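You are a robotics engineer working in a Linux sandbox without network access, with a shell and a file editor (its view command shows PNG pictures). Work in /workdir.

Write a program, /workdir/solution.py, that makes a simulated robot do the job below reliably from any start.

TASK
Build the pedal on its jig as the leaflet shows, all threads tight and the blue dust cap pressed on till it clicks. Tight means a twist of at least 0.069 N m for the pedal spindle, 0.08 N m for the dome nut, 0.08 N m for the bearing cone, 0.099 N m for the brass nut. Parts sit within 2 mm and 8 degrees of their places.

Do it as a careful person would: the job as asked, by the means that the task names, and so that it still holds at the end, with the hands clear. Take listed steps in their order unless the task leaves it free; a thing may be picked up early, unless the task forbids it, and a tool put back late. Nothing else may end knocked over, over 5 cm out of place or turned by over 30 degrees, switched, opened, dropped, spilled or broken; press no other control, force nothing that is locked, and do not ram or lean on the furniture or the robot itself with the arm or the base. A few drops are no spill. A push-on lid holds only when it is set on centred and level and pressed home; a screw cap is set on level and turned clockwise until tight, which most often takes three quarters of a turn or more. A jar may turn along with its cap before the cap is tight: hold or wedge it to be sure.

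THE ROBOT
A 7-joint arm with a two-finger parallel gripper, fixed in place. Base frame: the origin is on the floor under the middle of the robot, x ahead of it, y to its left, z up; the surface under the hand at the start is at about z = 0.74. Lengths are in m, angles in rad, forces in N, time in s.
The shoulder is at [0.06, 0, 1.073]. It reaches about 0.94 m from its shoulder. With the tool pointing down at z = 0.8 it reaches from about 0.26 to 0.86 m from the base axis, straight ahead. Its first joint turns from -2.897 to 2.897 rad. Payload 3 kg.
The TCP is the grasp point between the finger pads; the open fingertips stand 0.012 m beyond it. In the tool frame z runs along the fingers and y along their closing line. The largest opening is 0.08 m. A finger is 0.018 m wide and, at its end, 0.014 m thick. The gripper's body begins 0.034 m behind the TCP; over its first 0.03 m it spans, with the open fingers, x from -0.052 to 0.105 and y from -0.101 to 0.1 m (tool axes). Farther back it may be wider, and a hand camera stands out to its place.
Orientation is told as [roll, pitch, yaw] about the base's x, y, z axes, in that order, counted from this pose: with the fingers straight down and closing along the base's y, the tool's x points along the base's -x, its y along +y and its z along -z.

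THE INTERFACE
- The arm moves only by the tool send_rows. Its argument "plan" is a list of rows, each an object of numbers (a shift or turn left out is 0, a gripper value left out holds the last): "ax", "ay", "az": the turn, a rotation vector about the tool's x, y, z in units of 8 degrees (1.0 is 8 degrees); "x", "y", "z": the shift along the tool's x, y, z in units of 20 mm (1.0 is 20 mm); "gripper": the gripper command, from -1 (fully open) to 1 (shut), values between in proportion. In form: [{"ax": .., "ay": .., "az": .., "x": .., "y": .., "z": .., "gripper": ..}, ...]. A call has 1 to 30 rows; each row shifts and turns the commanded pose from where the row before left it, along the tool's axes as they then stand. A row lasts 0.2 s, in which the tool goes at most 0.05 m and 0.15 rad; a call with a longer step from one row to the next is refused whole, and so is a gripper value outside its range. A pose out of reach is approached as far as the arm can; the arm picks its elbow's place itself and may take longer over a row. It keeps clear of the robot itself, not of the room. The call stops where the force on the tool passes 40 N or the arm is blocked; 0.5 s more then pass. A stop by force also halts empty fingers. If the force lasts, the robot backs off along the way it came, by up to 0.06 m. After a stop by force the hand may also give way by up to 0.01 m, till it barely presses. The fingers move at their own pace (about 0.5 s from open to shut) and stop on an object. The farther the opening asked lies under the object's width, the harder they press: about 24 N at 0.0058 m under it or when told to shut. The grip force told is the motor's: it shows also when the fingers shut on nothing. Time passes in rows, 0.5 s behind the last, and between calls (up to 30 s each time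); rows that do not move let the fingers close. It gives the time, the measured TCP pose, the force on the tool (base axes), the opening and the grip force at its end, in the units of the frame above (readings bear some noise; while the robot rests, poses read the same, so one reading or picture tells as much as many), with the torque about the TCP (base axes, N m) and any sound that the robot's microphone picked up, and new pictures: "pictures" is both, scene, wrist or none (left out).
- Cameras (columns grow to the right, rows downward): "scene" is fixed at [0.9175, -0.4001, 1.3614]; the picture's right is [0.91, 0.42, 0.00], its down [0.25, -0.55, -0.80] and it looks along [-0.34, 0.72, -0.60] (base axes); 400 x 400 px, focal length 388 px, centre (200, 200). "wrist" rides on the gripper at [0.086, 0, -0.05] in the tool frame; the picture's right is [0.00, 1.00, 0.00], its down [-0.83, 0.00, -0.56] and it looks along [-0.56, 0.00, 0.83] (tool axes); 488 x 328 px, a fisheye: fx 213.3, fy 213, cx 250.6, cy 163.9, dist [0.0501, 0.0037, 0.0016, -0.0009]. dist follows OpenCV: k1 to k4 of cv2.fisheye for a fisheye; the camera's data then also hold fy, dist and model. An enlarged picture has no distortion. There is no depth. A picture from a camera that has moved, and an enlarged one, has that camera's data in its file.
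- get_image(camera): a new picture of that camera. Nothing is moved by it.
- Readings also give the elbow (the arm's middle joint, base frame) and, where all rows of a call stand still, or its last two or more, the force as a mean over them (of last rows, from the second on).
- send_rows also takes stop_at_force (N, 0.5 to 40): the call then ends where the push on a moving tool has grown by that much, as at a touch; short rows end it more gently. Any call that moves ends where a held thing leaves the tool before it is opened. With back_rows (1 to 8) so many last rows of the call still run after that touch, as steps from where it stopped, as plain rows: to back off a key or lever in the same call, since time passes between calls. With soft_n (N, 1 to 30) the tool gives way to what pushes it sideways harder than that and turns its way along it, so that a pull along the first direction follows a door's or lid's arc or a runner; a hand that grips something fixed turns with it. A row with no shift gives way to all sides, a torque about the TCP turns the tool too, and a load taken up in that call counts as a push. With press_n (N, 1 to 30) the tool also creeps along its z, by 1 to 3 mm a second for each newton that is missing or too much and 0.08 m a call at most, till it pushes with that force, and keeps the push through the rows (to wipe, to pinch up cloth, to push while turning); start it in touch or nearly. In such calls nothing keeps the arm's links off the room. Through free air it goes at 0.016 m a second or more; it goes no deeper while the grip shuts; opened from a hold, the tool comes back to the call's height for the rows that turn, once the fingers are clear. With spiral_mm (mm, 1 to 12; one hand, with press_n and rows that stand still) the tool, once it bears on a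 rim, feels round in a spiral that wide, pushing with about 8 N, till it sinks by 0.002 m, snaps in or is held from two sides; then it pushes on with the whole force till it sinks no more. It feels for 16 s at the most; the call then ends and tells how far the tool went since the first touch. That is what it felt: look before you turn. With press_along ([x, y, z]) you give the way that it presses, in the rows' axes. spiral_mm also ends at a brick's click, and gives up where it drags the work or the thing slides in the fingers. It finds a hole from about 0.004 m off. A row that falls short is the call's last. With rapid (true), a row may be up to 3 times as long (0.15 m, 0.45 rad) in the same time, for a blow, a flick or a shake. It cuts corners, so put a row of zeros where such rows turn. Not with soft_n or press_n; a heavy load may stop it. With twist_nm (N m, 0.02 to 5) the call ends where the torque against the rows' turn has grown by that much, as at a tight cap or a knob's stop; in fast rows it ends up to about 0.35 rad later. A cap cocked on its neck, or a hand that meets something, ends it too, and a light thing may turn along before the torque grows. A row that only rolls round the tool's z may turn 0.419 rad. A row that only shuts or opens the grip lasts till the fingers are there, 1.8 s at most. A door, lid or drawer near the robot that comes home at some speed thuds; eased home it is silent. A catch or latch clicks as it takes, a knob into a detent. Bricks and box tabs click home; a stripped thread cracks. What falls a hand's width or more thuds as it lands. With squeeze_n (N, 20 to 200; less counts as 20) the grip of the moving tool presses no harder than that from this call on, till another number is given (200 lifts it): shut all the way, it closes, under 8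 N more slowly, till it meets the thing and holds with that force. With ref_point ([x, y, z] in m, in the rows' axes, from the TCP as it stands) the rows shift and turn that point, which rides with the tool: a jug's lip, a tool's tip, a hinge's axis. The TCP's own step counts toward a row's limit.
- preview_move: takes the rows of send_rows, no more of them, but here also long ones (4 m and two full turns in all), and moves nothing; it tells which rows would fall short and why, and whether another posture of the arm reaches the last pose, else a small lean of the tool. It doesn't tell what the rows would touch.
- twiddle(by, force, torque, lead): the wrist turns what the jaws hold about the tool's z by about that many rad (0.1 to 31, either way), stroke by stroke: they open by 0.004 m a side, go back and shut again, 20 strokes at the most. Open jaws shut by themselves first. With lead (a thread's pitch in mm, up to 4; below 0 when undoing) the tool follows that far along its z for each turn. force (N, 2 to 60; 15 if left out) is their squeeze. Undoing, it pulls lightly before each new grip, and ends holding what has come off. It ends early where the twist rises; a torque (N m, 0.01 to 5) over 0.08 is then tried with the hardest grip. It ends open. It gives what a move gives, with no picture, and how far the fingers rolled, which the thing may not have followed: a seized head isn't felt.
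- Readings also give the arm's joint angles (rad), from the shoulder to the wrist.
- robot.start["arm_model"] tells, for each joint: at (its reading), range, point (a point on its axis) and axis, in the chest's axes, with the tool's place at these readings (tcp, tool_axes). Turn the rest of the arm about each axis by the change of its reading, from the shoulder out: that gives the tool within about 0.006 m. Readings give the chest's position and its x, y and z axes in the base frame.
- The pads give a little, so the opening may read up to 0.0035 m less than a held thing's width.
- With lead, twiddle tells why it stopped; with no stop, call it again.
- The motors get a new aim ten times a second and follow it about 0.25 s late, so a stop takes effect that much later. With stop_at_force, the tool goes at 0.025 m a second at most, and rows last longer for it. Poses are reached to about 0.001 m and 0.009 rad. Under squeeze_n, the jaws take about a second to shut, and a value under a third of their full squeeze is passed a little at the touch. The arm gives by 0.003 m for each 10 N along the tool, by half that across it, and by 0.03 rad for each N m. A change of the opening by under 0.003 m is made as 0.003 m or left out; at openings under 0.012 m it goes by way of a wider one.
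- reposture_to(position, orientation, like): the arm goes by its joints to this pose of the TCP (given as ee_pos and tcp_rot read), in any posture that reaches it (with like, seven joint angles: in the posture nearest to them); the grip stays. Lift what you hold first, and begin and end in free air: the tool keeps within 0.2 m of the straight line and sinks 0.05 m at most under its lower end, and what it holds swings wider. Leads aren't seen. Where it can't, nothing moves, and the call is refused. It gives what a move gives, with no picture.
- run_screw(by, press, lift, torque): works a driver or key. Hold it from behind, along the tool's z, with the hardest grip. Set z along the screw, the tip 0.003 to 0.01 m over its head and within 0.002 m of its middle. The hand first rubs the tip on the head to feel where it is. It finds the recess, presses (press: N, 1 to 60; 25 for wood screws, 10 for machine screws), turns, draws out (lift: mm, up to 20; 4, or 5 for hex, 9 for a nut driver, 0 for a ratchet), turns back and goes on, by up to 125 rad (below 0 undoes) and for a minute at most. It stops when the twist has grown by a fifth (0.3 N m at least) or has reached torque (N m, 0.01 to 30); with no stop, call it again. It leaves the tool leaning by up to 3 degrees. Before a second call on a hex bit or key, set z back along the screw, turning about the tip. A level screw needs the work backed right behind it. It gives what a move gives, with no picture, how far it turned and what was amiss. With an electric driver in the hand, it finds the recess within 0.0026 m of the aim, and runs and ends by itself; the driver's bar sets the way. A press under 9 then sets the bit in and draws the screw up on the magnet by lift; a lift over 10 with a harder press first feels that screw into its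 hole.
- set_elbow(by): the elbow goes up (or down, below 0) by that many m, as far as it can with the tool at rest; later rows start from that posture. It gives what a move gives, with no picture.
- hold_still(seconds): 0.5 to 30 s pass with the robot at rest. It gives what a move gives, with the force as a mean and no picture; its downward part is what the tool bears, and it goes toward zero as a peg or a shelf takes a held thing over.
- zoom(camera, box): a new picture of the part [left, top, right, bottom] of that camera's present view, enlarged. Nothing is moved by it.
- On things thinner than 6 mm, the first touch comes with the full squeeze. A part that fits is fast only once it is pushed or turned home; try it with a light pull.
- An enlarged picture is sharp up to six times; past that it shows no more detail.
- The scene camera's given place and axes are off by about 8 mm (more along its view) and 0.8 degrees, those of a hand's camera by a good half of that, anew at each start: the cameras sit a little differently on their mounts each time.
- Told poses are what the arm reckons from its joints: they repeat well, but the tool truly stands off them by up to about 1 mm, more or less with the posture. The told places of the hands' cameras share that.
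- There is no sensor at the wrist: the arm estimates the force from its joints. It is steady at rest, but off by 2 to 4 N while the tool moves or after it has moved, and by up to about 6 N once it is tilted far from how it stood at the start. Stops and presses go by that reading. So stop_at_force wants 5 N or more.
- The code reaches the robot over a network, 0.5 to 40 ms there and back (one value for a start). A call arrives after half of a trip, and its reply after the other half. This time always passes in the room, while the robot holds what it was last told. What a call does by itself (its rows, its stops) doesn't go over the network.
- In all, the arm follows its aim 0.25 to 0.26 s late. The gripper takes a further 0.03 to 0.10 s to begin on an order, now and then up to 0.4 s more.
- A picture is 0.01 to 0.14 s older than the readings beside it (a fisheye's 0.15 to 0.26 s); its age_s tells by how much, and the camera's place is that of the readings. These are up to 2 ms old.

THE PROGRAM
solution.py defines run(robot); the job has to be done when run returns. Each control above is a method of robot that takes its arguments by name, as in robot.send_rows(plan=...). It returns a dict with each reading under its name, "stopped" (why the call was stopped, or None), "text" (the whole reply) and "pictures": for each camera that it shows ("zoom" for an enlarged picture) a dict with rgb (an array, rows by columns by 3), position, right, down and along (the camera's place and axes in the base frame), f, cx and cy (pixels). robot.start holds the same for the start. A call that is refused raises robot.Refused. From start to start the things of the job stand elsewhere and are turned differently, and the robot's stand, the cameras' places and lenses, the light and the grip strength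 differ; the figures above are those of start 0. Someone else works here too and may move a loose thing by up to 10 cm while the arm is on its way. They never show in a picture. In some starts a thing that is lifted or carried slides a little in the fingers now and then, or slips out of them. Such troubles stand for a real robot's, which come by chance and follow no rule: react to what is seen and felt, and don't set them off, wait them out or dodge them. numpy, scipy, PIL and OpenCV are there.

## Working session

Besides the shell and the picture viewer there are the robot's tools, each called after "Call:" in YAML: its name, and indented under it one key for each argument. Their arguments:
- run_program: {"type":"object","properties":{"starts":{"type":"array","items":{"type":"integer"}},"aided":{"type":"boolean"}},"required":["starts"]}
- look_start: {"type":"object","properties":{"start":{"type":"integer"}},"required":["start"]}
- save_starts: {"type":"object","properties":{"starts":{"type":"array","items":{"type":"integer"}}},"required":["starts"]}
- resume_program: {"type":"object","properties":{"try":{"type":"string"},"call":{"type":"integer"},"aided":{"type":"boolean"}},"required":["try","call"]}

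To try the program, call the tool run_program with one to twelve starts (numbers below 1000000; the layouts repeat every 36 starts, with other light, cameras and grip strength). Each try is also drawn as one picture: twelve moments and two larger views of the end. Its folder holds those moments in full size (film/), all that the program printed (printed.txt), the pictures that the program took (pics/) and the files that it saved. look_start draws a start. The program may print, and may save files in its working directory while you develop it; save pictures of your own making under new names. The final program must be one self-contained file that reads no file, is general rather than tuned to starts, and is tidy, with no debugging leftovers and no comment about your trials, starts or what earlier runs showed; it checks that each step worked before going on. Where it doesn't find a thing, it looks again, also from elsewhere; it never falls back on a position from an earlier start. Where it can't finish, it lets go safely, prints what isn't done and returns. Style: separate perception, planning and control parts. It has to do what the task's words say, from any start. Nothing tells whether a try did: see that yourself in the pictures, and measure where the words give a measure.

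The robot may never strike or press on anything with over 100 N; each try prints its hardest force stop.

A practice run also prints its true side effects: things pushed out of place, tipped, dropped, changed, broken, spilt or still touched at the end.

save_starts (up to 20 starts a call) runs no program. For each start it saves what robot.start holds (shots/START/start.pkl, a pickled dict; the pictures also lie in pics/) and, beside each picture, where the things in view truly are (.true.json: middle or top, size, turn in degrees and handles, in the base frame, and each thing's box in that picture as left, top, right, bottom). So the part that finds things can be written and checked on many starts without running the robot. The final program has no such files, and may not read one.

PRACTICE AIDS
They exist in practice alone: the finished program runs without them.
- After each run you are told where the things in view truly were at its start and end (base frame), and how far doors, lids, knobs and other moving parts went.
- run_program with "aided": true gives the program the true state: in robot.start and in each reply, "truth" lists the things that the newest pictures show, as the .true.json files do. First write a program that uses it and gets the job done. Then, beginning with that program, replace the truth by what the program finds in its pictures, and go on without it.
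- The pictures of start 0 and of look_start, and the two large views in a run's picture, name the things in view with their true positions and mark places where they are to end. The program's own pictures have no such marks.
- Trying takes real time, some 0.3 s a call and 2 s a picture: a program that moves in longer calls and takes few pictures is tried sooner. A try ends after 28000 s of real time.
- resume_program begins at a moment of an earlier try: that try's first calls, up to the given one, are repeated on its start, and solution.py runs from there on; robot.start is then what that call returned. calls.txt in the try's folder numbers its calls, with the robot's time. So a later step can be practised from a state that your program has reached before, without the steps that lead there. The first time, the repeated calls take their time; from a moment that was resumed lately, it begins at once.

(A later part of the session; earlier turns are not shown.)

```bash
cd /workdir; cat src/40_kin.py src/42_space.py
```

```text
# ----------------------------------------------------------------------------------------------
# Planning
# ----------------------------------------------------------------------------------------------

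DOWN = np.diag([-1.0, 1.0, -1.0])


def tool_axes(yaw, lean=0.0):
    """The tool's axes with the camera facing `yaw` and the fingers leaning that way by `lean`."""
    return rot(yaw * Z) @ rot(-lean * Y) @ DOWN


def facing(tool):
    """The heading in which the hand's camera looks."""
    return heading(np.cross(tool.R[:, 1], Z))


class Kinematics:
    def __init__(self, start):
        model = start['arm_model']
        chest = Pose(start['chest position'], np.array(start['chest axes'], float).T)
        self.zero = np.array(model['at'], float)
        self.low, self.high = (np.array(model['range'], float) + [0.06, -0.06]).T
        self.low[3] = max(self.low[3], 0.56)
        self.points = chest(np.array(model['point'], float))
        self.directions = unit(np.array(model['axis'], float)) @ chest.R.T
        self.tool = chest @ Pose(model['tcp'], Rotation.from_matrix(np.array(model['tool_axes']).T).as_matrix())
        self.shoulder = self.points[0]

    def chain(self, joints):
        """Point and direction of each joint's axis, and the tool's pose."""
        R, p = np.eye(3), np.zeros(3)
        points, axes = np.empty((7, 3)), np.empty((7, 3))
        for i, angle in enumerate(joints - self.zero):
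            points[i], axes[i] = R @ self.points[i] + p, R @ self.directions[i]
            R = R @ rot(self.directions[i] * angle)
            p = points[i] - R @ self.points[i]
        return points, axes, Pose(p, R) @ self.tool

    def axes(self, joints):
        return self.chain(joints)[:2]

    def limbs(self, joints):
        """Ends and radii of rods that fill the forearm, the bar along its side and the wrist."""
        points, axes, tool = self.chain(joints)
        wrist, back, side = points[5], -axes[4], axes[5]
        return ((wrist + 0.384 * back, wrist + 0.2 * back, 0.068), (wrist + 0.2 * back, wrist, 0.058),
                (wrist + 0.22 * back + 0.025 * side, wrist + 0.085 * side, 0.06),
                (wrist - 0.01 * side, wrist + 0.085 * side, 0.06), (wrist, tool([0, 0, -0.207]), 0.06))

    def solve(self, target, seed, tidy=0.0, rounds=40):
        """Joint angles near the seed that reach the target, or None. `tidy` pulls the elbow upright."""
        q = np.array(seed, float)
        low, high = np.minimum(self.low, q), np.maximum(self.high, q)
        for i in range(rounds):
            points, axes, tool = self.chain(q)
            error = np.r_[target.p - tool.p, 0.3 * cv2.Rodrigues(target.R @ tool.R.T)[0].ravel()]
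            pull = np.zeros(7)
            pull[2] = -tidy * q[2] if i < 10 else 0
            if error @ error < 1e-8 and abs(pull[2]) < 0.01:
                return q
            J = np.vstack([np.cross(axes, tool.p - points).T, 0.3 * axes.T])
            for _ in range(3):
                inverse = J.T @ np.linalg.inv(J @ J.T + 1e-4 * np.eye(6))
                step = inverse @ (error - J @ pull) + pull
                stuck = ((q <= low) & (step < 0)) | ((q >= high) & (step > 0))
                if not stuck.any():
                    break
                J[:, stuck], pull[stuck] = 0, 0
            q = np.clip(q + step * min(1, 0.5 / max(np.abs(step).max(), 1e-9)), low, high)
        return None

    def within_reach(self, target):
        """A quick test that is a little too generous."""
        flange = target.p - 0.207 * target.R[:, 2] - self.shoulder
        axial = flange @ target.R[:, 2]
        return math.hypot(axial, math.sqrt(max(flange @ flange - axial ** 2, 0)) - 0.088) < 0.7185

    def posture(self, target):
        """An elbow-up posture for the target, or None."""
        if not self.within_reach(target):
            return None
        wrist = target.p - 0.207 * target.R[:, 2] - self.shoulder
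        bearing, span = heading(wrist), np.clip(np.hypot(*wrist[:2]), 0.35, 0.8)
        lift, bend = np.interp(span, [0.4, 0.6, 0.8], [0.1, 0.55, 1.2]), np.interp(span, [0.4, 0.6, 0.8], [2.5, 1.9, 0.7])
        roll = wrap(bearing - facing(target) + 0.785) - 0.785
        for swing in (0.0, 0.8, -0.8):
            seed = np.clip([bearing - swing, lift, swing, bend, 0, math.pi - lift - bend, roll], self.low, self.high)
            q = self.solve(target, seed, 0.5 if swing == 0 else 0.0)
            if q is not None:
                return q
        return None

    def raised(self, joints):
        """The posture with the hand upright and high over the bench, at the same bearing and roll."""
        return np.array([heading(self.chain(joints)[0][5] - self.shoulder), 0, 0, 1.8, 0, math.pi - 1.8, joints[6]])

    def follow(self, joints, poses):
        """The postures in which the arm passes through the poses, or None if it cannot."""
        postures = []
        for pose in poses:
            q = self.solve(pose, joints, rounds=12)
            if q is None or np.abs(q - joints).max() > 0.7:
                return None
            postures.append(q)
            joints = q
        return postures



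def descent(top, goal):
    """Poses that lead down to the goal, slowly over the last stretch."""
    near = goal.toward(top, min(1, 0.05 / max(top.gap(goal)[0], MM)))
    return between(top, near, 0.03, 0.13) + between(near, goal, 0.01, 0.13)


class Space:
    """The bench as an obstacle to the hand, the arm and what the hand holds."""

    def __init__(self, world, kinematics, bodies):
        self.world, self.kinematics = world, kinematics
        self.bodies = bodies
        self.ceiling = world.level + 0.45
        cloud = np.vstack([np.zeros((0, 3))] + [pose(shape.skin) for shape, pose in bodies])
        self.cloud = cloud[np.argsort(cloud[:, 2])]
        self.heights = self.cloud[:, 2].copy()

    def touches(self, shape, pose, margin, floor_margin=None):
        corners = pose(shape.hull)
        low, high = corners.min(0) - margin, corners.max(0) + margin
        if low[2] < self.world.level + 0.015:
            if (corners[:, 2] - self.world.floor(corners)).min() < (margin if floor_margin is None else floor_margin):
                return True
        near = self.cloud[slice(*np.searchsorted(self.heights, [low[2], high[2]]))]
        near = near[(near[:, 0] > low[0]) & (near[:, 0] < high[0])]
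        near = (near[(near[:, 1] > low[1]) & (near[:, 1] < high[1])] - pose.p) @ pose.R
        near = near[((near > shape.low - margin) & (near < shape.high + margin)).all(1)]
        return len(near) > 0 and shape.distance(near).min() < margin

    def hand_fits(self, tool, opening, margin=MM):
        """Whether the fingers keep the margin, and the rest of the hand a little more."""
        floor_margin = margin if margin > 4 * MM else min(0.55 * margin, 0.9 * MM)
        return not (any(self.touches(FINGERS[side], tool @ Pose(side * opening / 2 * Y), margin, floor_margin)
                        for side in FINGERS) or self.touches(HAND, tool, margin + 1.5 * MM))

    def arm_fits(self, joints):
        """Whether the arm clears the things on the bench and the wall, with the elbow not behind its own stand."""
        if joints[1] < -0.55:
            return False
        for a, b, radius in self.kinematics.limbs(joints):
            if min(self.world.wall_distance(a), self.world.wall_distance(b)) < radius:
                return False
            lowest = min(a[2], b[2]) - radius
            near = self.cloud[np.searchsorted(self.heights, lowest):] - a
            share = np.clip(near @ (b - a) / ((b - a) @ (b - a)), 0, 1)
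            if lowest < self.world.level or (np.linalg.norm(near - np.outer(share, b - a), axis=1) < radius).any():
                return False
        return True

    def posture(self, tool):
        """A posture that reaches the pose with the arm clear of everything, or None."""
        joints = self.kinematics.posture(tool)
        return joints if joints is not None and self.arm_fits(joints) else None

    def passable(self, tool, openings, load, margin):
        """`load` is the shape and the hold of what the hand carries, or None. It gets room to slide down."""
        sags = (0, min(1.2 * margin, 0.014)) if load else ()
        return (all(self.hand_fits(tool, opening, margin) for opening in openings)
                and not any(self.touches(load[0], (tool @ load[1]).shifted(-sag * Z), 0.7 * margin) for sag in sags))

    def route(self, start, joints, goal, goal_joints, openings, load):
        """The poses that lead up, those that lead across as low as is safe, and those that lead down to the goal."""
        turn, change = wrap(facing(goal) - facing(start)), goal_joints - joints
        turn += 2 * math.pi * round((change[0] + change[2] - change[6] - turn) / (2 * math.pi))
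        unturned = Pose(goal.p, rot(-turn * Z) @ goal.R)
        distance, angle = start.gap(unturned)
        sweep = np.linalg.norm((goal.p - start.p)[:2]) + 0.12 * (abs(turn) + angle)
        margin = np.clip(0.3 * sweep, MM, 12 * MM)

        def crossing(height, shares):
            rise = np.maximum(height - np.array([start.p[2], goal.p[2]]), 0)
            return [start.toward(unturned, s).turned(s * turn * Z).shifted(rise @ [1 - s, s] * Z) for s in shares]

        for height in np.arange(min(start.p[2], goal.p[2]), max(goal.p[2], start.p[2], self.ceiling) + 0.01, 0.01):
            if all(self.passable(tool, openings, load, margin) for tool in crossing(height, steps(sweep, 0.015))):
                break
        across = crossing(height, steps(max(distance / 0.036, (abs(turn) + angle) / 0.135), 1))
        up = between(start, across[0], 0.03, 1) + across[:1] if height > start.p[2] else []
        return up, across[1:], across[-1:] + descent(across[-1], goal) if height > goal.p[2] else []

    def ladder(self, pose, joints):
        """Poses straight above one, as far up as the arm follows, each with its posture."""
        rungs = [(pose, joints)]
        while pose.p[2] < self.ceiling and (postures := self.kinematics.follow(joints, [pose.shifted(0.02 * Z)])):
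            pose, joints = pose.shifted(0.02 * Z), postures[0]
            if self.arm_fits(joints):
                rungs.append((pose, joints))
            elif len(rungs) > 1:
                break
        return rungs

    def swing(self, start, joints, goal, goal_joints, openings, load):
        """A pose above the start, and postures through which the joints turn freely from there to above the goal."""
        def free(a, b):
            postures = (a + share * (b - a) for share in steps(np.abs(b - a).max(), 0.06))
            return all(self.passable(self.kinematics.chain(posture)[2].shifted(-0.02 * Z), openings, load, 0.025)
                       and self.arm_fits(posture) for posture in postures)

        ladders = self.ladder(start, joints), self.ladder(goal, goal_joints)
        for height in np.arange(max(start.p[2], goal.p[2]), max(start.p[2], goal.p[2], self.ceiling) + 0.02, 0.02):
            (first, a), (_, b) = (min(rungs, key=lambda rung: abs(rung[0].p[2] - height)) for rungs in ladders)
            if free(a, b):
                return first, [b]
        ends = [next((rung for rung in rungs if free(rung[1], self.kinematics.raised(rung[1]))), None)
                for rungs in ladders]
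        if not all(ends):
            return None
        (first, a), (_, b) = ends
        way = [self.kinematics.raised(a), self.kinematics.raised(b)]
        return (first, way + [b]) if free(*way) else None
```

```bash
cd /workdir; cat src/44_grasp.py
```

```text
@dataclass(eq=False)
class Grip:
    """One way in which the jaws can hold a kind of part."""

    hold: Pose          # the part in the tool's frame
    contact: np.ndarray     # the point of the part that lies between the pads
    width: float
    cost: float = 0


@dataclass
class Stop:
    """A place where the jaws open or shut, reached by a straight way down."""

    tool: Pose
    rise: float         # length of the way down
    opening: float
    joints: np.ndarray
    cost: float
    onward: list        # poses through which the tool goes on from there


@dataclass
class Plan:
    pose: Pose          # the part's pose as the grip takes it
    grip: Grip
    pick: Stop
    place: Stop

    @property
    def cost(self):
        return self.grip.cost + self.pick.cost + self.place.cost


# Points of the pad (tool's x and z, mm) that can take the contact, and what each costs.
PADS = ((0, 4, 0), (0, 8, 0.3), (4.5, 8.5, 0.9), (-4.5, 8.5, 0.9), (5, 9.3, 2), (-5, 9.3, 2), (0, 10.5, 3),
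        (5.5, 10.3, 4), (-5.5, 10.3, 4))
# Gap between each open finger and the part, margin to other things, and what each costs.
ROOMS = ((5 * MM, 3.5 * MM, 0), (3 * MM, 1.6 * MM, 0.9), (4 * MM, 0.8 * MM, 2), (1.8 * MM, 0.8 * MM, 3))
EASY, HARD = 6, 18  # costs of plans: up to the first no detour is sought, from the second on none is tried
HOVER = 22          # mm over its mate at which a part is looked at; it may have slid down in the jaws
BLADE_GAP = 2.5 * MM    # between a part and the blade that comes down behind it


@functools.cache
def grips(kind):
    found = []
    for i, (line, width, points) in enumerate(kind.pinches):
        down = X if line[2] else -Z
        base = np.column_stack([np.cross(line, down), line, down])
        for j, point in enumerate(np.array(points) * MM):
            sides = (0, 180) if point[:2].any() else (0,)
            for lean, side in itertools.product(range(-180, 180, 5), sides):
                R = base @ rot(lean * DEG * Y) @ rot(side * DEG * Z)
                for x, z, cost in PADS:
                    hold = Pose(point - R @ [x * MM, 0, z * MM], R).inv()
                    found.append(Grip(hold, point, width * MM, 1.5 * i + 0.5 * j + cost))
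    return found


def lean_of(tool):
    return math.acos(np.clip(-tool.R[2, 2], -1, 1))


def wrist_cost(joints):
    """Prefers postures with the last joint near the middle of its range and the arm not at full stretch."""
    return 0.08 * (joints[6] + 0.785) ** 2 + 0.15 * joints[2] ** 2 + 3 * max(0, 0.85 - joints[3])


def cheapest_stop(stops):
    return min(filter(None, stops), key=lambda stop: stop.cost, default=None)


class Planner:
    """Finds grips that suit both the place where a part lies and the place where it is to go."""

    def __init__(self, world, kinematics, caution=0.0):
        self.world, self.kinematics = world, kinematics
        self.caution = caution  # room that the hand's body wants wherever it takes a part
        self.failures = []      # tool poses at which something went wrong

    def space(self, without=()):
        return Space(self.world, self.kinematics, self.world.bodies(without))

    def doubt(self, tool):
        """The cost of going where something went wrong before."""
        return sum(4 for failed in self.failures if np.dot(tool.gap(failed), (50, 3)) < 1)

    def fitting(self, part, step, limit=HARD, ignoring=()):
        """The best way to take a part straight to its step, or None."""
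        space = self.space([part, *ignoring])
        return self.cheapest(space, part, lambda grip: self.lean_cost(grip, step),
                             lambda grip: self.install(space, part, grip, step), limit)

    def transfer(self, part, ignoring=()):
        """The best way to take a part to a roomy spot and leave it there more upright, or None."""
        space = self.space([part, *ignoring])
        spots = self.spots(part, space)
        plan = self.cheapest(space, part, lambda grip: self.landing(grip, part.kind)[0],
                             lambda grip: next(self.set_downs(space, part, grip, spots), None), 60)
        if plan and (plan.place.tool @ plan.grip.hold).tilt > 45 * DEG:
            least = math.inf
            for stop in itertools.islice(self.set_downs(space, part, plan.grip, spots), 30):
                pose = stop.tool @ plan.grip.hold
                cost = self.prospect(space, part, self.world.settled(part, pose) or pose)
                if cost + stop.cost < least:
                    plan.place, least = stop, cost + stop.cost
                if cost < 1:
                    break
        return plan

    def prospect(self, space, part, pose, depth=15):
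        """How much dearer than in the open it will be to turn the part up from that pose."""
        alone = Space(self.world, self.kinematics, [(part.shape, pose)])
        options = sorted(((cost + self.landing(grip, part.kind)[0], seen_as, grip)
                          for cost, seen_as, grip in self.candidates(part.kind, pose)), key=rating)
        feasible = (cost for cost, seen_as, grip in options[:depth] if self.pick(space, alone, seen_as, grip))
        return next(feasible, options[0][0] + 10) - options[0][0]

    def obstacle(self, part, step=None):
        """Another loose part without which this one could be moved, or fitted with ease; or None."""
        near = self.world.seat(step).p if step else part.centre
        others = [other for other in self.world.strays()
                  if other is not part and np.linalg.norm((other.centre - near)[:2]) < 0.16]
        for other in sorted(others, key=lambda other: np.linalg.norm(other.centre - near)):
            if self.fitting(part, step, EASY, [other]) if step else self.transfer(part, [other]):
                return other
        return None

    def awkward(self):
        """Rehearses the steps to come. Gives the stray parts that would be hard to take or in the way."""
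        world = copy.copy(self.world)
        world.parts = [part if part in world.built else copy.copy(part) for part in world.parts]
        world.built = list(world.built)
        real, found = dict(zip(world.parts, self.world.parts)), []
        rehearsal = Planner(world, self.kinematics, caution=9 * MM)
        for step in STEPS[len(world.built):]:
            part = world.part_for(step)
            if part in world.strays() and not rehearsal.fitting(part, step, EASY):
                found.append(rehearsal.obstacle(part, step) or part)
                found[-1].pose = None
            part.pose = world.seat(step)
            world.built.append(part)
        return [real[part] for part in found]

    def cheapest(self, space, part, least_cost, place, limit):
        """The best plan that costs less than the limit. `place` gives the stop where a grip ends."""
        alone = Space(self.world, self.kinematics, [(part.shape, part.pose)])
        place, best, patience = functools.cache(place), None, 20
        options = [(cost + least_cost(grip), pose, grip) for cost, pose, grip in self.candidates(part.kind, part.pose)]
        for bound, pose, grip in sorted(options, key=rating):
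            if bound > limit or patience == 0:
                break
            pick = self.pick(space, alone, pose, grip)
            if pick and place(grip):
                plan, patience = Plan(pose, grip, pick, place(grip)), patience - 1
                if plan.cost < limit:
                    best, limit = plan, plan.cost
        return best

    def candidates(self, kind, pose):
        """Grips of a part in that pose that keep the hand above the table, with their least costs."""
        if not kind.period:
            toward = pose.R[2] if 10 * DEG < pose.tilt < 170 * DEG else self.world.jig.pose.R[:, 0] @ pose.R
            pose = pose @ Pose(R=rot(heading(toward) * Z))
        options = grips(kind)
        tools = [grip.hold.inv() for grip in options]
        Rs, ps = np.array([tool.R for tool in tools]), np.array([tool.p for tool in tools])
        outline = np.vstack([HAND.hull, FINGERS[1].hull, FINGERS[-1].hull])
        found = []
        for twin in kind.twins:
            seen_as = pose @ twin
            ups = seen_as.R[2] @ Rs
            lean, slant = np.arccos(np.clip(-ups[:, 2], -1, 1)), np.arcsin(np.clip(np.abs(ups[:, 1]), 0, 1))
            low = (ups @ outline.T).min(1) + seen_as(ps)[:, 2]
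            for i in np.flatnonzero((lean < 66 * DEG) & (slant < 32 * DEG) & (low > self.world.level + 0.4 * MM)):
                found.append((options[i].cost + self.pick_cost(lean[i], slant[i]), seen_as, options[i]))
        return found

    @staticmethod
    def pick_cost(lean, slant):
        return (lean / (30 * DEG)) ** 2 + lean / (60 * DEG) + (slant / (15 * DEG)) ** 2

    @staticmethod
    def lean_cost(grip, step):
        off = abs(lean_of(grip.hold) / DEG - step.lean)
        return (off / 25) ** 2 + off / 30 + 0.4 * (off > 1) if off < (11 if step.lean else 96) else math.inf

    @staticmethod
    def room(space, tools, width):
        """The best opening with which the hand fits at all the poses, and its cost; or None."""
        def fitting(gap, margin, cost):
            opening = min(max(width + 2 * gap, 0.0125), 0.08)
            return all(space.hand_fits(tool, opening, margin) for tool in tools) and (opening, cost)

        tightest = fitting(*ROOMS[-1])
        return next(filter(None, itertools.starmap(fitting, ROOMS[:-1])), tightest) if tightest else None

    @staticmethod
    def shade(space, tool, points):
        """The share of the points that other things hide from the hand's camera."""
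        return np.mean(hidden_from((tool @ CAMERA_MOUNT).p, points, space.bodies))

    def stop(self, space, tool, rise, width, cost, onward=()):
        """The stop at a tool pose, if the hand and the arm can get down to it."""
        above = [tool.shifted(height * MM * Z) for height in (0, 7, 15, 30, 50, 80, 120)]
        room = self.kinematics.within_reach(tool) and self.room(space, above + list(onward), width)
        if not room:
            return None
        top = tool.shifted(rise * Z)
        joints = space.posture(top)
        postures = joints is not None and self.kinematics.follow(joints, between(top, tool, 0.05, 1) + list(onward))
        if not postures or not space.arm_fits(postures[-1]):
            return None
        cost += room[1] + self.doubt(tool) + max(map(wrist_cost, [joints, postures[-1]]))
        return Stop(tool, rise, room[0], joints, cost, onward)

    def pick(self, space, alone, pose, grip):
        tool, (shape, _) = pose @ grip.hold.inv(), alone.bodies[0]
        if not (self.kinematics.within_reach(tool) and space.hand_fits(tool, grip.width + 3.6 * MM, 0.8 * MM)
                and alone.hand_fits(tool, grip.width + 1.4 * MM, 0.4 * MM)):
            return None
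        if self.caution and space.touches(HAND, tool, self.caution, 0):
            return None
        rise = max(pose(shape.hull)[:, 2].max() - tool.p[2] + 0.022, 0.02)
        cost = self.pick_cost(lean_of(tool), math.asin(abs(tool.R[2, 1])))
        stop = self.stop(space, tool, rise, grip.width, cost)
        if stop is None or not all(alone.hand_fits(tool.shifted(s * rise * Z), stop.opening) for s in (0.25, 0.5, 0.75)):
            return None
        stop.cost += 3 * self.shade(space, tool.shifted(rise * Z), pose(shape.core[:12]))
        return stop

    def install(self, space, part, grip, step):
        """The best stop at which the hand can let a part go onto the pedal."""
        world = self.world
        depth = step.release - (step.deepest or step.seat)
        heights = step.release - depth * steps(depth, 2.5 if depth > 5 else 1)
        seats = [world.seat(step, height) for height in heights]
        crowd = Space(world, self.kinematics, [body for body in world.bodies(world.fixed()) if body in space.bodies])
        if any(crowd.touches(part.shape, seat, 3 * MM) for seat in seats[::-3]):
            return None
        if step.thread:
            return self.first_stroke(space, step, grip)
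        found = []
        for turn in part.kind.turns[::1 if part.kind.period else 2]:
            tools = [seat @ turn @ grip.hold.inv() for seat in seats]
            for gap, margin, _ in ROOMS:
                free = list(itertools.takewhile(lambda tool: space.hand_fits(tool, grip.width + 2 * gap, margin), tools))
                if free:
                    cost = 1.2 * (len(tools) - len(free)) / (len(tools) - 1) + self.lean_cost(grip, step)
                    cost += 0.2 * abs(tools[0].R[:, 1] @ world.jig.pose.R[:, 0])
                    found.append((cost, free[-1], (step.entry + HOVER - heights[len(free) - 1]) * MM))
        best = None
        for cost, tool, rise in sorted(found, key=rating):
            stop = (best is None or cost < best.cost) and self.stop(space, tool, rise, grip.width, cost)
            if stop:
                stop.cost += self.shade(space, tool, seats[-1](part.shape.core[:12]))
                best = stop if best is None or stop.cost < best.cost else best
        return best

    def first_stroke(self, space, step, grip):
        """The stop at which a held part meets its thread, with room to give it the first turn."""
        tool = self.world.seat(step, step.thread.bites) @ grip.hold.inv()
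        for extra, middles in enumerate(((0, 180), (90, 270), (45, 135, 225, 315))):
            stop = self.stroke(space, step, tool, grip.width, middles)
            if stop:
                stop.cost += extra + self.lean_cost(grip, step)
                return stop
        return None

    def screwing(self, space, step):
        """The stop from which the later strokes on a thread begin, at their lowest."""
        tool = Pose(self.world.seat(step, step.thread.level(step.seat)).p, tool_axes(0))
        return self.stroke(space, step, tool, KINDS[step.part].pinches[0][1] * MM, (0, 180))

    def stroke(self, space, step, tool, width, middles):
        """The best stop for a stroke about the thread's axis that is centred on one of the headings."""
        axis, found = self.world.seat(step).p, []
        for middle in middles:
            start = tool.turned((self.world.jig.pose.yaw + middle * DEG + SWEEP / 2 - facing(tool)) * Z, axis)
            turned = [start.turned(-share * SWEEP * Z, axis) for share in (0.25, 0.5, 0.75, 1)]
            found.append(self.stop(space, start, (step.entry + HOVER - step.thread.bites) * MM, width, 0, turned))
        return cheapest_stop(found)

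    def pressing(self, space, step):
        """The stop at which the shut fingertips rest on top of a part that is in its seat."""
        top = self.world.seat(step).p + (KINDS[step.part].shape.high[2] + TIPS) * Z
        found = [self.stop(space, Pose(top, tool_axes(yaw * DEG)), 0.02, 0, 0) for yaw in range(0, 360, 45)]
        return cheapest_stop(found)

    @staticmethod
    @functools.cache
    def landing(grip, kind):
        """The cost, the hand's lean and the TCP's height for setting a part down as upright as can be."""
        size = kind.shape.high - kind.shape.low
        leans = np.arange(-55, 56, 5) * DEG
        ups = np.stack([-np.sin(leans), 0 * leans, -np.cos(leans)], 1)
        resting = -(ups @ grip.hold(kind.shape.hull).T).min(1)
        lowest = np.minimum((ups @ HAND.hull.T).min(1) - 3 * MM, (ups @ FINGERS[1].hull.T).min(1) - 1.2 * MM)
        drops = np.maximum(-lowest - resting, 0)
        best = math.inf, 0, 0
        for i in np.flatnonzero(drops <= (3.5 * MM if size[2] < 0.035 else 0)):
            up = ups[i] @ grip.hold.R
            rest = kind.nearest_rest(up)
            topple, on_end = math.acos(min(1, rest @ up)) / DEG, abs(rest[2]) > 0.9
            stays = topple < (6 if on_end and size[2] > 0.035 else 26) and not (on_end and size.min() < 0.22 * size[2])
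            tilt = 1 - (abs(rest[2]) if kind.reversible else rest[2])
            cost = 100 * (not stays) + 17 * tilt + 0.15 * topple + 0.5 * drops[i] / MM + (leans[i] / (30 * DEG)) ** 2
            best = min(best, (cost, leans[i], resting[i] + drops[i]))
        return best

    def spots(self, part, space):
        """Bare places on the table within easy reach, roomiest first."""
        world, points = self.world, self.world.jig.pose(0.02 * lattice(19, 15, 0))

        def distance(others):
            return cKDTree(np.reshape(others, (-1, 3))[:, :2]).query(points[:, :2])[0]

        edge = np.array([cv2.pointPolygonTest(np.float32(world.table[:, :2]), point[:2], True) for point in points])
        gap, tall = distance(space.cloud) - part.shape.radius / 2, distance(space.cloud[space.heights > world.level + 0.04])
        reach, from_jig = distance(self.kinematics.shoulder), distance(world.jig.pose.p)
        merit = np.minimum(gap, 0.05) + 0.5 * np.minimum(tall, 0.11) + 0.4 * np.minimum(edge, 0.09) - 0.03 * from_jig \
            - 0.4 * np.maximum(np.abs(reach - 0.57) - 0.1, 0)
        if part.shape.high[2] > 0.04:
            merit += 0.5 * np.minimum(distance([other.centre for other in world.strays() if other is not part]), 0.13)
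        if part.pose is not None and part.uprightness(part.pose) > 0.9:
            merit[distance(part.centre) < 0.05] -= 0.1
        merit[(edge < 0.045) | (gap < 0.02) | (from_jig < 0.1) | (reach > 0.76)] = -np.inf
        found = []
        while len(found) < 6 and merit.max() > -np.inf:
            found.append(points[merit.argmax()])
            merit[np.linalg.norm(points - found[-1], axis=1) < 0.045] = -np.inf
        return found

    def set_downs(self, space, part, grip, spots):
        """The stops at which the hand can leave a part on the table, spot by spot, the better ones first."""
        cost, lean, height = self.landing(grip, part.kind)
        for rank, spot in enumerate(spots if cost < math.inf else []):
            found = []
            for yaw in heading(spot - self.kinematics.shoulder) + np.arange(-180, 180, 30) * DEG:
                tool = Pose(spot + (height + 0.3 * MM) * Z, tool_axes(yaw, lean))
                tool = tool.shifted((spot - (tool @ grip.hold)(part.shape.centre)) * [1, 1, 0])
                found.append(self.stop(space, tool, 0.02, grip.width, cost + 0.3 * rank))
            yield from sorted(filter(None, found), key=lambda stop: stop.cost)

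    def refuge(self, part, grip, peg):
        """A stop at which a held part goes back into the pose that it had on its peg, or else onto a bare spot."""
        space = self.space()
        stops = [self.stop(space, peg @ turn @ grip.hold.inv(), 0.04, grip.width, 0) for turn in part.kind.turns if peg]
        return cheapest_stop(stops) or next(self.set_downs(space, part, grip, self.spots(part, space)), None)

    def sweep(self, part, paddle):
        """The best way to take a reflector and push a small part with it to where the jaws can reach that."""
        space = self.space([part, paddle])
        pushes = sorted(self.pushes(space, part, paddle.shape), key=rating)

        def place(grip):
            stops = (self.stop(space, start @ turn @ grip.hold.inv(), 0.025, grip.width, cost,
                               [start.shifted(s * push) @ turn @ grip.hold.inv() for s in (0.25, 0.5, 0.75, 1)])
                     for cost, start, push in pushes for turn in paddle.kind.turns)
            return cheapest_stop(itertools.islice(filter(None, stops), 4))

        return self.cheapest(self.space([paddle]), paddle, lambda grip: pushes[0][0], place, 40) if pushes else None

    def pushes(self, space, part, blade):
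        """Straight pushes with a blade that free a part: their cost, the blade's first pose and its shift."""
        floor, gap = self.world.floor(part.centre), BLADE_GAP
        for angle in np.arange(0, 360, 10) * DEG:
            way, side = along(angle), along(angle + math.pi / 2)
            behind = part.centre + way * (((part.pose(part.shape.hull) - part.centre) @ way).min() - gap - blade.high[0])
            starts = [(abs(off) / 2, upright([*(behind + off * MM * side)[:2], floor + 1.5 * MM], angle))
                      for off in (0, 2, -2, 4, -4)]
            for length in np.arange(5, 65, 5) * MM:
                starts = [(cost, start) for cost, start in starts if not any(
                    space.touches(blade, start.shifted(d * way), MM, 0) for d in (length + gap, length - 5 * MM))]
                end = part.pose.shifted(length * way)
                if not starts or space.touches(part.shape, end.shifted(1.5 * MM * Z), 0.4 * MM, 0):
                    break
                floors = self.world.floor(end(part.shape.centre) + 4 * MM * lattice(1, 1, 0))
                if np.ptp(floors) < MM:
                    dearer = self.prospect(space, part, end.shifted((floors[0] - floor) * Z), 500)
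                    if dearer < 10:
                        extra = dearer + 20 * length + 4 * (floors[0] < floor)
                        yield from ((cost + extra, start, (length + gap) * way) for cost, start in starts)
                    if dearer < 3:
                        break

    def station(self, space, eye, yaw, lean=0.0):
        """A tool pose and posture with the camera at a point, or as little nearer the robot as need be."""
        R = tool_axes(yaw, lean)
        inward = unit((self.kinematics.shoulder - eye) * [1, 1, 0])
        for shift in (0, 0.03, 0.06, -0.03, 0.1, -0.06, 0.15, -0.1, 0.2, -0.15, -0.2, -0.26):
            tool = Pose(eye + shift * inward - R @ CAMERA_MOUNT.p, R)
            joints = space.posture(tool) if space.hand_fits(tool, 0.08, 12 * MM) else None
            if joints is not None:
                return tool, joints
        return None

    def viewpoint(self, space, points, joints, other_eye=None):
        """A tool pose and posture for a clear, near look at the points, from another side than `other_eye`."""
        centre, top = points.mean(0), points[:, 2].max()
        options = []
        for yaw, (back, lean), height in itertools.product(
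                np.arange(0, 360, 20) * DEG, ((0.01, 0), (0.06, 0), (0.06, 20), (0, -15)), (0.035, 0.07, 0.11, 0.16, 0.22)):
            tool = Pose([*(centre - back * along(yaw))[:2], top + height], tool_axes(yaw, lean * DEG))
            sight = (tool @ CAMERA_MOUNT).p - centre
            cost = 14 * np.linalg.norm(sight) + abs(lean) / 40 + 3 * max(0, 0.6 - unit(sight)[2])
            if other_eye is not None:
                apart = math.acos(np.clip(unit(sight) @ unit(other_eye - centre), -1, 1))
                cost += 5 * max(0, 0.75 - apart) + 0.3 * apart
            options.append((cost, tool))
        best = math.inf, None
        for cost, tool in sorted(options, key=rating):
            way_down = (space.hand_fits(tool.shifted(height * Z), 0.08, 10 * MM) for height in (0, 0.03, 0.06))
            if cost < best[0] and self.kinematics.within_reach(tool) and all(way_down):
                cost += 5 * self.shade(space, tool, points) + self.doubt(tool)
                posture = space.posture(tool) if cost < best[0] else None
                if posture is not None:
                    cost += 0.15 * abs(posture - joints).max() + 3 * max(0, 0.85 - posture[3])
                    best = min(best, (cost, (tool, posture)), key=rating)
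        return best[1]
```

```bash
cd /workdir; cat src/60_arm.py src/62_hand.py src/64_scout.py
```

```text
# ----------------------------------------------------------------------------------------------
# Control
# ----------------------------------------------------------------------------------------------

class Trouble(Exception):
    """A step did not go as planned."""


class Arm:
    """Moves the tool to poses of the calibrated frame and keeps the latest readings."""

    def __init__(self, robot):
        self.robot = robot
        self.kinematics = Kinematics(robot.start)
        self.calibration = Calibration(self.kinematics)
        self.sounds = []
        self._read(robot.start)
        self._aim = self._told

    def _read(self, reply):
        self.joints = np.array(reply['joint angles'], float)
        self.opening, self.squeeze = reply['opening'], reply['gripper_force']
        self.sounds += [line for line in reply.get('text', '').splitlines() if line.startswith('heard')]
        self._told = Pose(reply['ee_pos'], Rotation.from_euler('xyz', reply['tcp_rot']).as_matrix() @ DOWN)
        self._error = self.calibration.arm(self.joints)
        self.pose = self._error @ self._told
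        self._settled = False
        return reply

    @staticmethod
    def _halt(reply):
        """Why a move has to end: the robot has stopped it, or the arm has touched something."""
        return reply['stopped'] or next((line for line in reply['text'].splitlines() if 'leant on' in line), None)

    def sighted(self, tool):
        """Takes the tool's pose from the camera's, which is read more finely."""
        self.pose = tool

    @property
    def aim(self):
        return self._error @ self._aim

    def settle(self):
        if not self._settled:
            self.wait(0.5)

    def wait(self, seconds):
        self._read(self.robot.hold_still(seconds=seconds))
        self._settled = True

    def _rows(self, poses):
        rows, last = [], self._aim
        for pose in poses:
            pose = self._error.inv() @ pose
            step = last.inv() @ pose
            values = np.r_[step.p / 0.02, rotvec(step.R) / (8 * DEG)]
            rows.append({k: float(v) for k, v in zip(('x', 'y', 'z', 'ax', 'ay', 'az'), values)})
            last = pose
        return rows, last

    def run(self, poses, openings=(), **options):
        """Passes through the poses; gives the reason if the robot stopped on the way.

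        `openings` holds pairs of a pose's number and the opening that the jaws get there.
        """
        for first in range(0, len(poses), 30):
            rows, last = self._rows(poses[first:first + 30])
            for number, opening in openings:
                if 0 <= number - first < 30:
                    rows[number - first]['gripper'] = float(np.clip(1 - opening / 0.04, -1, 1))
            before = self._aim
            reply = self._read(self.robot.send_rows(plan=rows, **options))
            stopped, self._aim = self._halt(reply), last
            if stopped and "row's line" in stopped:
                way = unit(last.p - before.p)
                self._aim = Pose(last.p + way * ((self._told.p - last.p) @ way), last.R)
            elif stopped:
                self._aim = self._told
            slack = 1 if np.linalg.norm(reply['contact_force']) < 6 else 4
            if np.dot(self._aim.gap(self._told), (1 / (3 * MM), 1 / (2 * DEG))) > slack:
                self._aim = self._told
            if stopped:
                return stopped
        return None

    def move(self, target, step=0.035, turn=0.13, **options):
        return self.run(between(self.aim, target, step, turn), **options)

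    def shift(self, by, step=0.01, **options):
        return self.move(self.aim.shifted(by), step, **options)

    def grip(self, opening, **options):
        self.run([self.aim], [(0, opening)], **options)
        self._settled = True

    def align(self, target, point, fine=False):
        """Moves to the target and corrects the aim until a point of the tool is plumb with its place there.

        The arm moves in whole millimetres; `fine` lets a slight tilt take a point under the TCP the last of the way.
        """
        stopped = self.move(target, 0.01)
        for _ in range(6 if fine else 2):
            self.settle()
            point_now = self.pose(point)
            error, lever = (target(point) - point_now) * [1, 1, 0], self.pose.p[2] - point_now[2]
            tilting = fine and lever > 0.025 and np.linalg.norm(error) < 0.9 * MM
            if stopped or np.linalg.norm(error) < (0.3 if tilting else 0.6) * MM:
                break
            stopped = self.move(self.aim.turned(np.cross(error, Z) / lever)) if tilting else self.shift(error)
        return stopped

    def reposture(self, goal):
        """Turns the joints evenly to a posture, in stages short enough to keep the tool near its course."""
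        start = self.joints
        for share in steps(np.abs(goal - start)[:6].max(), 1.3)[1:]:
            joints = start + share * (goal - start)
            told = self.kinematics.chain(joints)[2]
            angles = Rotation.from_matrix(told.R @ DOWN).as_euler('xyz')
            try:
                reply = self._read(self.robot.reposture_to(position=told.p.tolist(), orientation=angles.tolist(),
                                                           like=joints.tolist()))
            except self.robot.Refused:
                return self._retrace(goal)
            stopped = self._halt(reply)
            self._aim = self._told if stopped else told
            if stopped:
                return stopped
        return None

    def _retrace(self, goal):
        """Leads the tool along the way that it would take if the joints turned evenly to a posture."""
        change, path = goal - self.joints, [self.aim]
        for share in steps(np.abs(change).max(), 0.1)[1:]:
            path += between(path[-1], self.kinematics.chain(self.joints + share * change)[2], 0.035, 0.13)
        return self.run(path[1:])

    def twiddle(self, **options):
        """Gives whether the twist reached the torque asked for."""
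        reply = self._read(self.robot.twiddle(**options))
        self._aim = self._told
        return 'rose to the torque' in reply['text']



class Hand:
    """Travels over the bench, takes parts and lets them go."""

    def __init__(self, arm, planner):
        self.arm, self.planner, self.world = arm, planner, planner.world
        self.part = self.grip = None    # what it holds, and how
        self.peg = None                 # the pose in which that stood on its peg, if it did

    def holds(self, part, width):
        """Whether the jaws are closed on a part of about that width. A soft one may hardly press back."""
        pressing = self.arm.squeeze > 1 or part.kind.soft
        return pressing and max(width - 5.5 * MM, MM) < self.arm.opening < width + 2.2 * MM

    def check(self, stopped=None, may_touch=False):
        """Raises Trouble if the part is gone from the jaws or a move was cut short."""
        if self.part and ('left the tool' in (stopped or '') or not self.holds(self.part, self.grip.width)):
            name, self.part = self.part.name, None
            raise Trouble(f'the {name} slipped out of the jaws')
        if stopped and not may_touch:
            raise Trouble(stopped)

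    def travel(self, goal, joints, opening=None):
        """Goes to a pose over everything in the way. The planner is told of a goal that was not reached."""
        stopped = self._travel(goal, joints, opening)
        if not stopped and np.dot(self.arm.pose.gap(goal), (1 / (8 * MM), 1 / (5 * DEG))) > 1:
            stopped = 'the arm fell short'
        self.check(stopped, may_touch=True)
        if stopped:
            self.planner.failures.append(goal)
            self.arm.shift(0.02 * Z)
            raise Trouble(stopped)

    def _travel(self, goal, joints, opening):
        """The jaws get their new opening at the top of the way. Gives the reason if the way was cut short."""
        arm, space = self.arm, self.planner.space()
        load = self.part and (self.part.shape, self.grip.hold)
        changes = opening is not None and abs(opening - arm.opening) > 2 * MM
        openings = np.linspace(arm.opening, opening, 3) if changes else [arm.opening]
        up, across, down = space.route(arm.aim, arm.joints, goal, joints, openings, load)
        postures = arm.kinematics.follow(arm.joints, up + across + down)
        if not postures or np.abs(postures[-1] - joints).max() > 0.6 or not all(map(space.arm_fits, postures[1::2])):
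            swing = space.swing(arm.aim, arm.joints, goal, joints, openings, load)
            if swing is None:
                return 'there is no way for the arm'
            stopped = arm.move(swing[0], 0.03) or next(filter(None, map(arm.reposture, swing[1])), None)
            if stopped:
                return stopped
            up, across, down = [], [arm.aim], descent(arm.aim, goal)
        pause = (up + across or [arm.aim])[-1:] * (4 - len(across) if changes else 0)
        return arm.run(up + across + pause + down, [(len(up), opening)] if changes else [])

    def hover(self, stop, opening=None):
        self.travel(stop.tool.shifted(stop.rise * Z), stop.joints, opening)

    def lower(self, z, force, step=5 * MM):
        """Goes straight down until the TCP is at that height or meets that force; gives how far it is short."""
        start, drop = self.arm.aim, self.arm.pose.p[2] - z
        near, end = (start.shifted(-depth * Z) for depth in (max(drop - 4 * MM, 0), drop))
        path = between(start, near, step, 1) + between(near, end, 1.5 * MM, 1)
        self.check(self.arm.run(path, stop_at_force=force), may_touch=True)
        return self.arm.pose.p[2] - z

    def rise(self, z):
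        self.check(self.arm.shift((z - self.arm.pose.p[2]) * Z, 8 * MM))

    def take(self, part, grip, top):
        """From above a part, goes down, grips it and lifts it back to the height `top`."""
        arm, tool = self.arm, part.pose @ grip.hold.inv()
        self.check(arm.align(tool.shifted((top - tool.p[2]) * Z), grip.hold(grip.contact)))
        if self.lower(tool.p[2], 12) < 2.5 * MM:
            arm.settle()
            before, opening = arm.pose.inv() @ part.pose, arm.opening
            arm.grip(grip.width - 4 * MM if part.kind.soft else 0, squeeze_n=part.kind.squeeze)
            if self.holds(part, grip.width):
                R = turn_onto(before.R @ grip.hold.R[1], Y) @ before.R
                hold = Pose(before(grip.contact) * [1, 0, 1] - R @ grip.contact, R)
                self.peg = part.pose if self.world.on_peg(part, 4 * MM) else None
                self.part, self.grip, part.pose = part, Grip(hold, grip.contact, grip.width), None
                return self.rise(top)
            arm.grip(opening)
        self.planner.failures.append(tool)
        self.rise(top)
        raise Trouble(f'the jaws missed the {part.name}')

    def bring(self, goal, height, force, leeway=2.5 * MM):
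        """Lines the held part up at a height over a pose and lowers it there; gives whether it got there."""
        tool = goal @ self.grip.hold.inv()
        self.check(self.arm.align(tool.shifted(height * Z), self.grip.hold.p, self.part.kind.keyed))
        return self.lower(tool.p[2], force, 3 * MM) < leeway

    def release(self, opening):
        part, self.part = self.part, None
        part.pose = self.arm.pose @ self.grip.hold
        self.arm.grip(opening)

    def stroke(self, drop, opening):
        """Grips what is between the jaws, turns it clockwise while sinking a little, lets go and turns back."""
        start, shares = self.arm.aim, np.arange(1, 6) / 5
        forth = [start @ Pose(share * drop * Z, rot(share * SWEEP * Z)) for share in shares]
        back = [start @ Pose(drop * Z, rot((1 - share) * SWEEP * Z)) for share in shares]
        self.check(self.arm.run([start] + forth + forth[-1:] * 2 + back, [(0, 0), (7, opening)], squeeze_n=20))


# Places of the camera and middles of its pictures for an overview (jig's frame), a second choice after the first.
OVERVIEWS = ([((0.22, -0.18), 0.12, 0.62), ((-0.02, -0.18), -0.02, 0.76), ((-0.26, -0.18), -0.2, 0.62)],
             [((0.32, 0.03), 0.18, 0.62), ((0.05, 0.02), 0, 0.9), ((-0.32, 0.03), -0.3, 0.62)])
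# Heading (from the jig's y axis), lean, distance and height of the camera for each calibration view.
JIG_VIEWS = ((0, 20, 0.19, 0.19), (55, 0, 0.1, 0.2), (105, 0, 0.1, 0.19), (0, 0, 0.09, 0.19), (-55, 0, 0.1, 0.2),
             (-105, 0, 0.1, 0.19))


class Scout:
    """Moves the camera about and keeps the picture of the world up to date."""

    def __init__(self, robot, hand):
        self.robot, self.hand = robot, hand
        self.arm, self.planner, self.world = hand.arm, hand.planner, hand.world
        self.eye = Eye(robot, self.arm)
        self.overviews = 0
        self.missing = []       # the parts that the last survey did not find

    def stand(self, eye, yaw, lean=0.0):
        """Takes the camera to a point or near it, if it can."""
        station = self.planner.station(self.planner.space(), eye, yaw, lean)
        if station:
            self.hand.travel(*station, 0.08)
        return bool(station)

    def picture(self, points, margin=6 * MM):
        view = self.eye.close(points, margin)
        if view is None:
            raise Trouble('the camera cannot see the place')
        return view

    def sightings(self):
        """Places where the jig seems to be: in the scene picture, then in pictures from around the robot."""
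        level = self.world.level
        yield spot_jig(View(self.robot.get_image(camera='scene')['pictures']['scene']), level)
        for bearing in np.array([40, 0, 80, -40, -80]) * DEG:
            if self.stand(0.45 * along(bearing) + (level + 0.42) * Z, bearing):
                yield spot_jig(self.eye.wide(), level)

    def find_jig(self):
        for fit, point in self.sightings():
            bearing = heading(point)
            if fit > 0.25 and self.stand(point - 0.15 * along(bearing) + 0.38 * Z, bearing):
                view = self.eye.panorama(upright(point, bearing), (0.28, 0.28))
                score, pose = search(JIG, [view], [Pose(point, R) for R in attitudes(JIG)], 0.045, level=True)
                if score > LIKELY:
                    self.world.jig.pose = pose
                    return
        raise Trouble('the jig was not found')

    def overview(self, stations):
        """Pictures of the whole bench, each time from slightly different places."""
        jig, views, aside = self.world.jig.pose, [], min(self.overviews, 1) * 0.05 * along(2.4 * self.overviews)
        self.overviews += 1
        for place, middle, width in stations:
            if self.stand(jig([*place, 0.39]) + aside, jig.yaw + math.pi / 2):
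                views.append(self.eye.panorama(jig @ Pose([middle, 0.06, 0]), (width, 0.62)))
        return views

    def calibrate(self):
        """Looks at the jig from several sides and at the fingers, and solves for the camera and the arm."""
        arm, jig, jig_views, finger_views = self.arm, self.world.jig, [], []
        for opening, sides in ((0.02, [0]), (0.05, [1, -1]), (0.08, [1, -1])):
            arm.grip(opening)
            finger_views += [self.picture(arm.pose(side * (opening / 2 + 0.006) * Y), 0.022) for side in sides]
        for extra in (0, 25):
            for turn, lean, distance, height in JIG_VIEWS:
                yaw = jig.pose.yaw + (90 + turn + extra) * DEG
                if self.stand(jig.pose.p - distance * along(yaw) + height * Z, yaw, lean * DEG):
                    jig_views.append(self.picture(jig.pose(JIG.shape.hull), 12 * MM))
            jig.pose = arm.calibration.solve(jig.pose, jig_views, finger_views)
            if len(jig_views) > 3 and edge_support(JIG.shape, jig.pose, jig_views)[0] > 0.55:
                self.world.level = jig.pose.p[2]
                return
        raise Trouble('the camera could not be calibrated')

    def first_survey(self):
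        """Finds the jig and what stands around it, calibrates, and then finds the parts."""
        world, views = self.world, []
        self.find_jig()
        for stations in OVERVIEWS:
            views += self.overview(stations)
            if find_fixtures(world, views):
                break
        else:
            raise Trouble('the boards and the leaflet were not found')
        for part in world.parts:
            part.pose = world.peg(part)
        self.calibrate()
        for view in views:
            self.arm.calibration.apply(view)
        self.survey(views)

    def survey(self, views=None):
        """Finds the boards and the loose parts anew, from a second side if any is missing."""
        world = self.world
        views = views or self.overview(OVERVIEWS[0])
        for part in filter(world.on_peg, world.loose()):
            part.pose = None
        find_fixtures(world, views)
        find_parts(world, views, world.loose())
        missing = [part for part in world.loose() if part.pose is None]
        if missing:
            find_parts(world, views + self.overview(OVERVIEWS[1]), missing, FAINT)
        self.missing = [part for part in missing if part.pose is None]

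    def account(self):
        """Surveys the bench if a part has gone astray since the last survey."""
        if any(part.pose is None and part not in self.missing for part in self.world.loose()):
            self.survey()

    def visit(self, points, other_eye=None):
        """A near picture of some points from a good side."""
        viewpoint = self.planner.viewpoint(self.planner.space(), points, self.arm.joints, other_eye)
        if viewpoint is None:
            raise Trouble('there is no place to look from')
        self.hand.travel(*viewpoint, 0.08)
        return self.picture(points, 12 * MM)

    def look_at(self, part):
        """Takes a part's pose anew from near views, and gives those."""
        views, hints, points = [], [], part.pose(part.shape.sample)
        enough = SURE if self.world.letdowns(part, part.pose) else CLEAR
        while len(views) < 3:
            views.append(self.visit(points, views[-1].pose.p if views else None))
            score, pose, flat = examine(self.world, part, views, hints)
            hints.append(pose)
            if score > enough and (flat or len(views) > 1):
                part.pose = pose
                return views
        self.world.mirages.append((part.kind, part.centre))
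        part.pose = None
        raise Trouble(f'the {part.name} is not where it was')

    def confirm(self, part, views):
        """From above a part, refines its pose with one more view."""
        view = self.picture(part.pose(part.shape.hull))
        for fit in (functools.partial(polish, pose=part.pose), examine):
            score, pose, _ = fit(self.world, part, views=views + [view])
            alone, count = likeness(part.kind, pose, [view], self.world.bodies([part]))
            if score > LIKELY and (count <= 30 or alone > 0.7 * LIKELY):
                break
        else:
            raise Trouble(f'the {part.name} has moved')
        part.pose, planned = part.kind.nearest_twin(pose, part.pose), part.pose
        if not alike(part.kind, pose, planned, 0.2):
            raise Trouble(f'the {part.name} lies otherwise than it seemed')

    def review_hold(self, views=()):
        """Measures how the part sits in the jaws; gives whether that has changed much."""
        hand, shape, grip = self.hand, self.hand.part.shape, self.hand.grip
        self.arm.settle()
        view = self.picture((self.arm.pose @ grip.hold)(shape.hull), 6 * MM + 0.3 * shape.radius)
        hold = measure_hold(hand.part.kind, grip, [view, *views], self.world.bodies())
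        hand.grip = Grip(hold, hold.inv()(grip.hold(grip.contact)), grip.width)
        shift = np.linalg.norm(hold(grip.contact) - grip.hold(grip.contact))
        return shift > 1.5 * MM or hold.gap(grip.hold)[1] > 3 * DEG

    def review_entry(self, step, entered=False):
        """Looks at the mouth of a mate and, unless that hides its foot, at the held part.

        Gives whether the part has slid in the jaws, how well the mouth shows, and the step's entry pose.
        """
        hand, world, mate = self.hand, self.world, self.world.mate(step)
        self.arm.settle()
        mouth, corners = world.seat(step, step.entry).p, mate.pose(mate.shape.hull)
        rim = corners[corners[:, 2] > corners[:, 2].max() - 5 * MM] if step.rocks else []
        view = self.picture([mouth - 0.012 * Z, mouth + HOVER * MM * Z, *rim], 0.012)
        slid = not entered and self.review_hold([view])
        others = world.bodies([mate]) + [(hand.part.shape, view.tool @ hand.grip.hold)]
        return slid, *measure_seat(world, step, [view], others)

    def locate(self, part, step, views, expected):
        """The likeness and pose of a part on the line of its seat, once that line has been checked."""
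        world = self.world
        if step.x:
            others = world.bodies([world.mate(step), part]) + [(part.shape, world.seat(step, expected))]
            world.move_mate(step, measure_seat(world, step, views, others)[1])
        return find_in_line(world, part, step, views, expected)

    def inspect(self, part, step, expected):
        """Finds a part on the line of its seat, from two sides or, if in doubt, from three."""
        world = self.world
        heights = (step.seat, expected + 6 if part.pose else step.entry)
        points = np.vstack([world.seat(step, height)(part.shape.sample) for height in heights])
        views = [self.visit(points)]
        for _ in range(2):
            views.append(self.visit(points, views[-1].pose.p))
            score, pose = self.locate(part, step, views, expected)
            if score > SURE and abs(world.height(pose) - expected) < 1.2:
                break
        part.pose = pose if score > LIKELY else None
```

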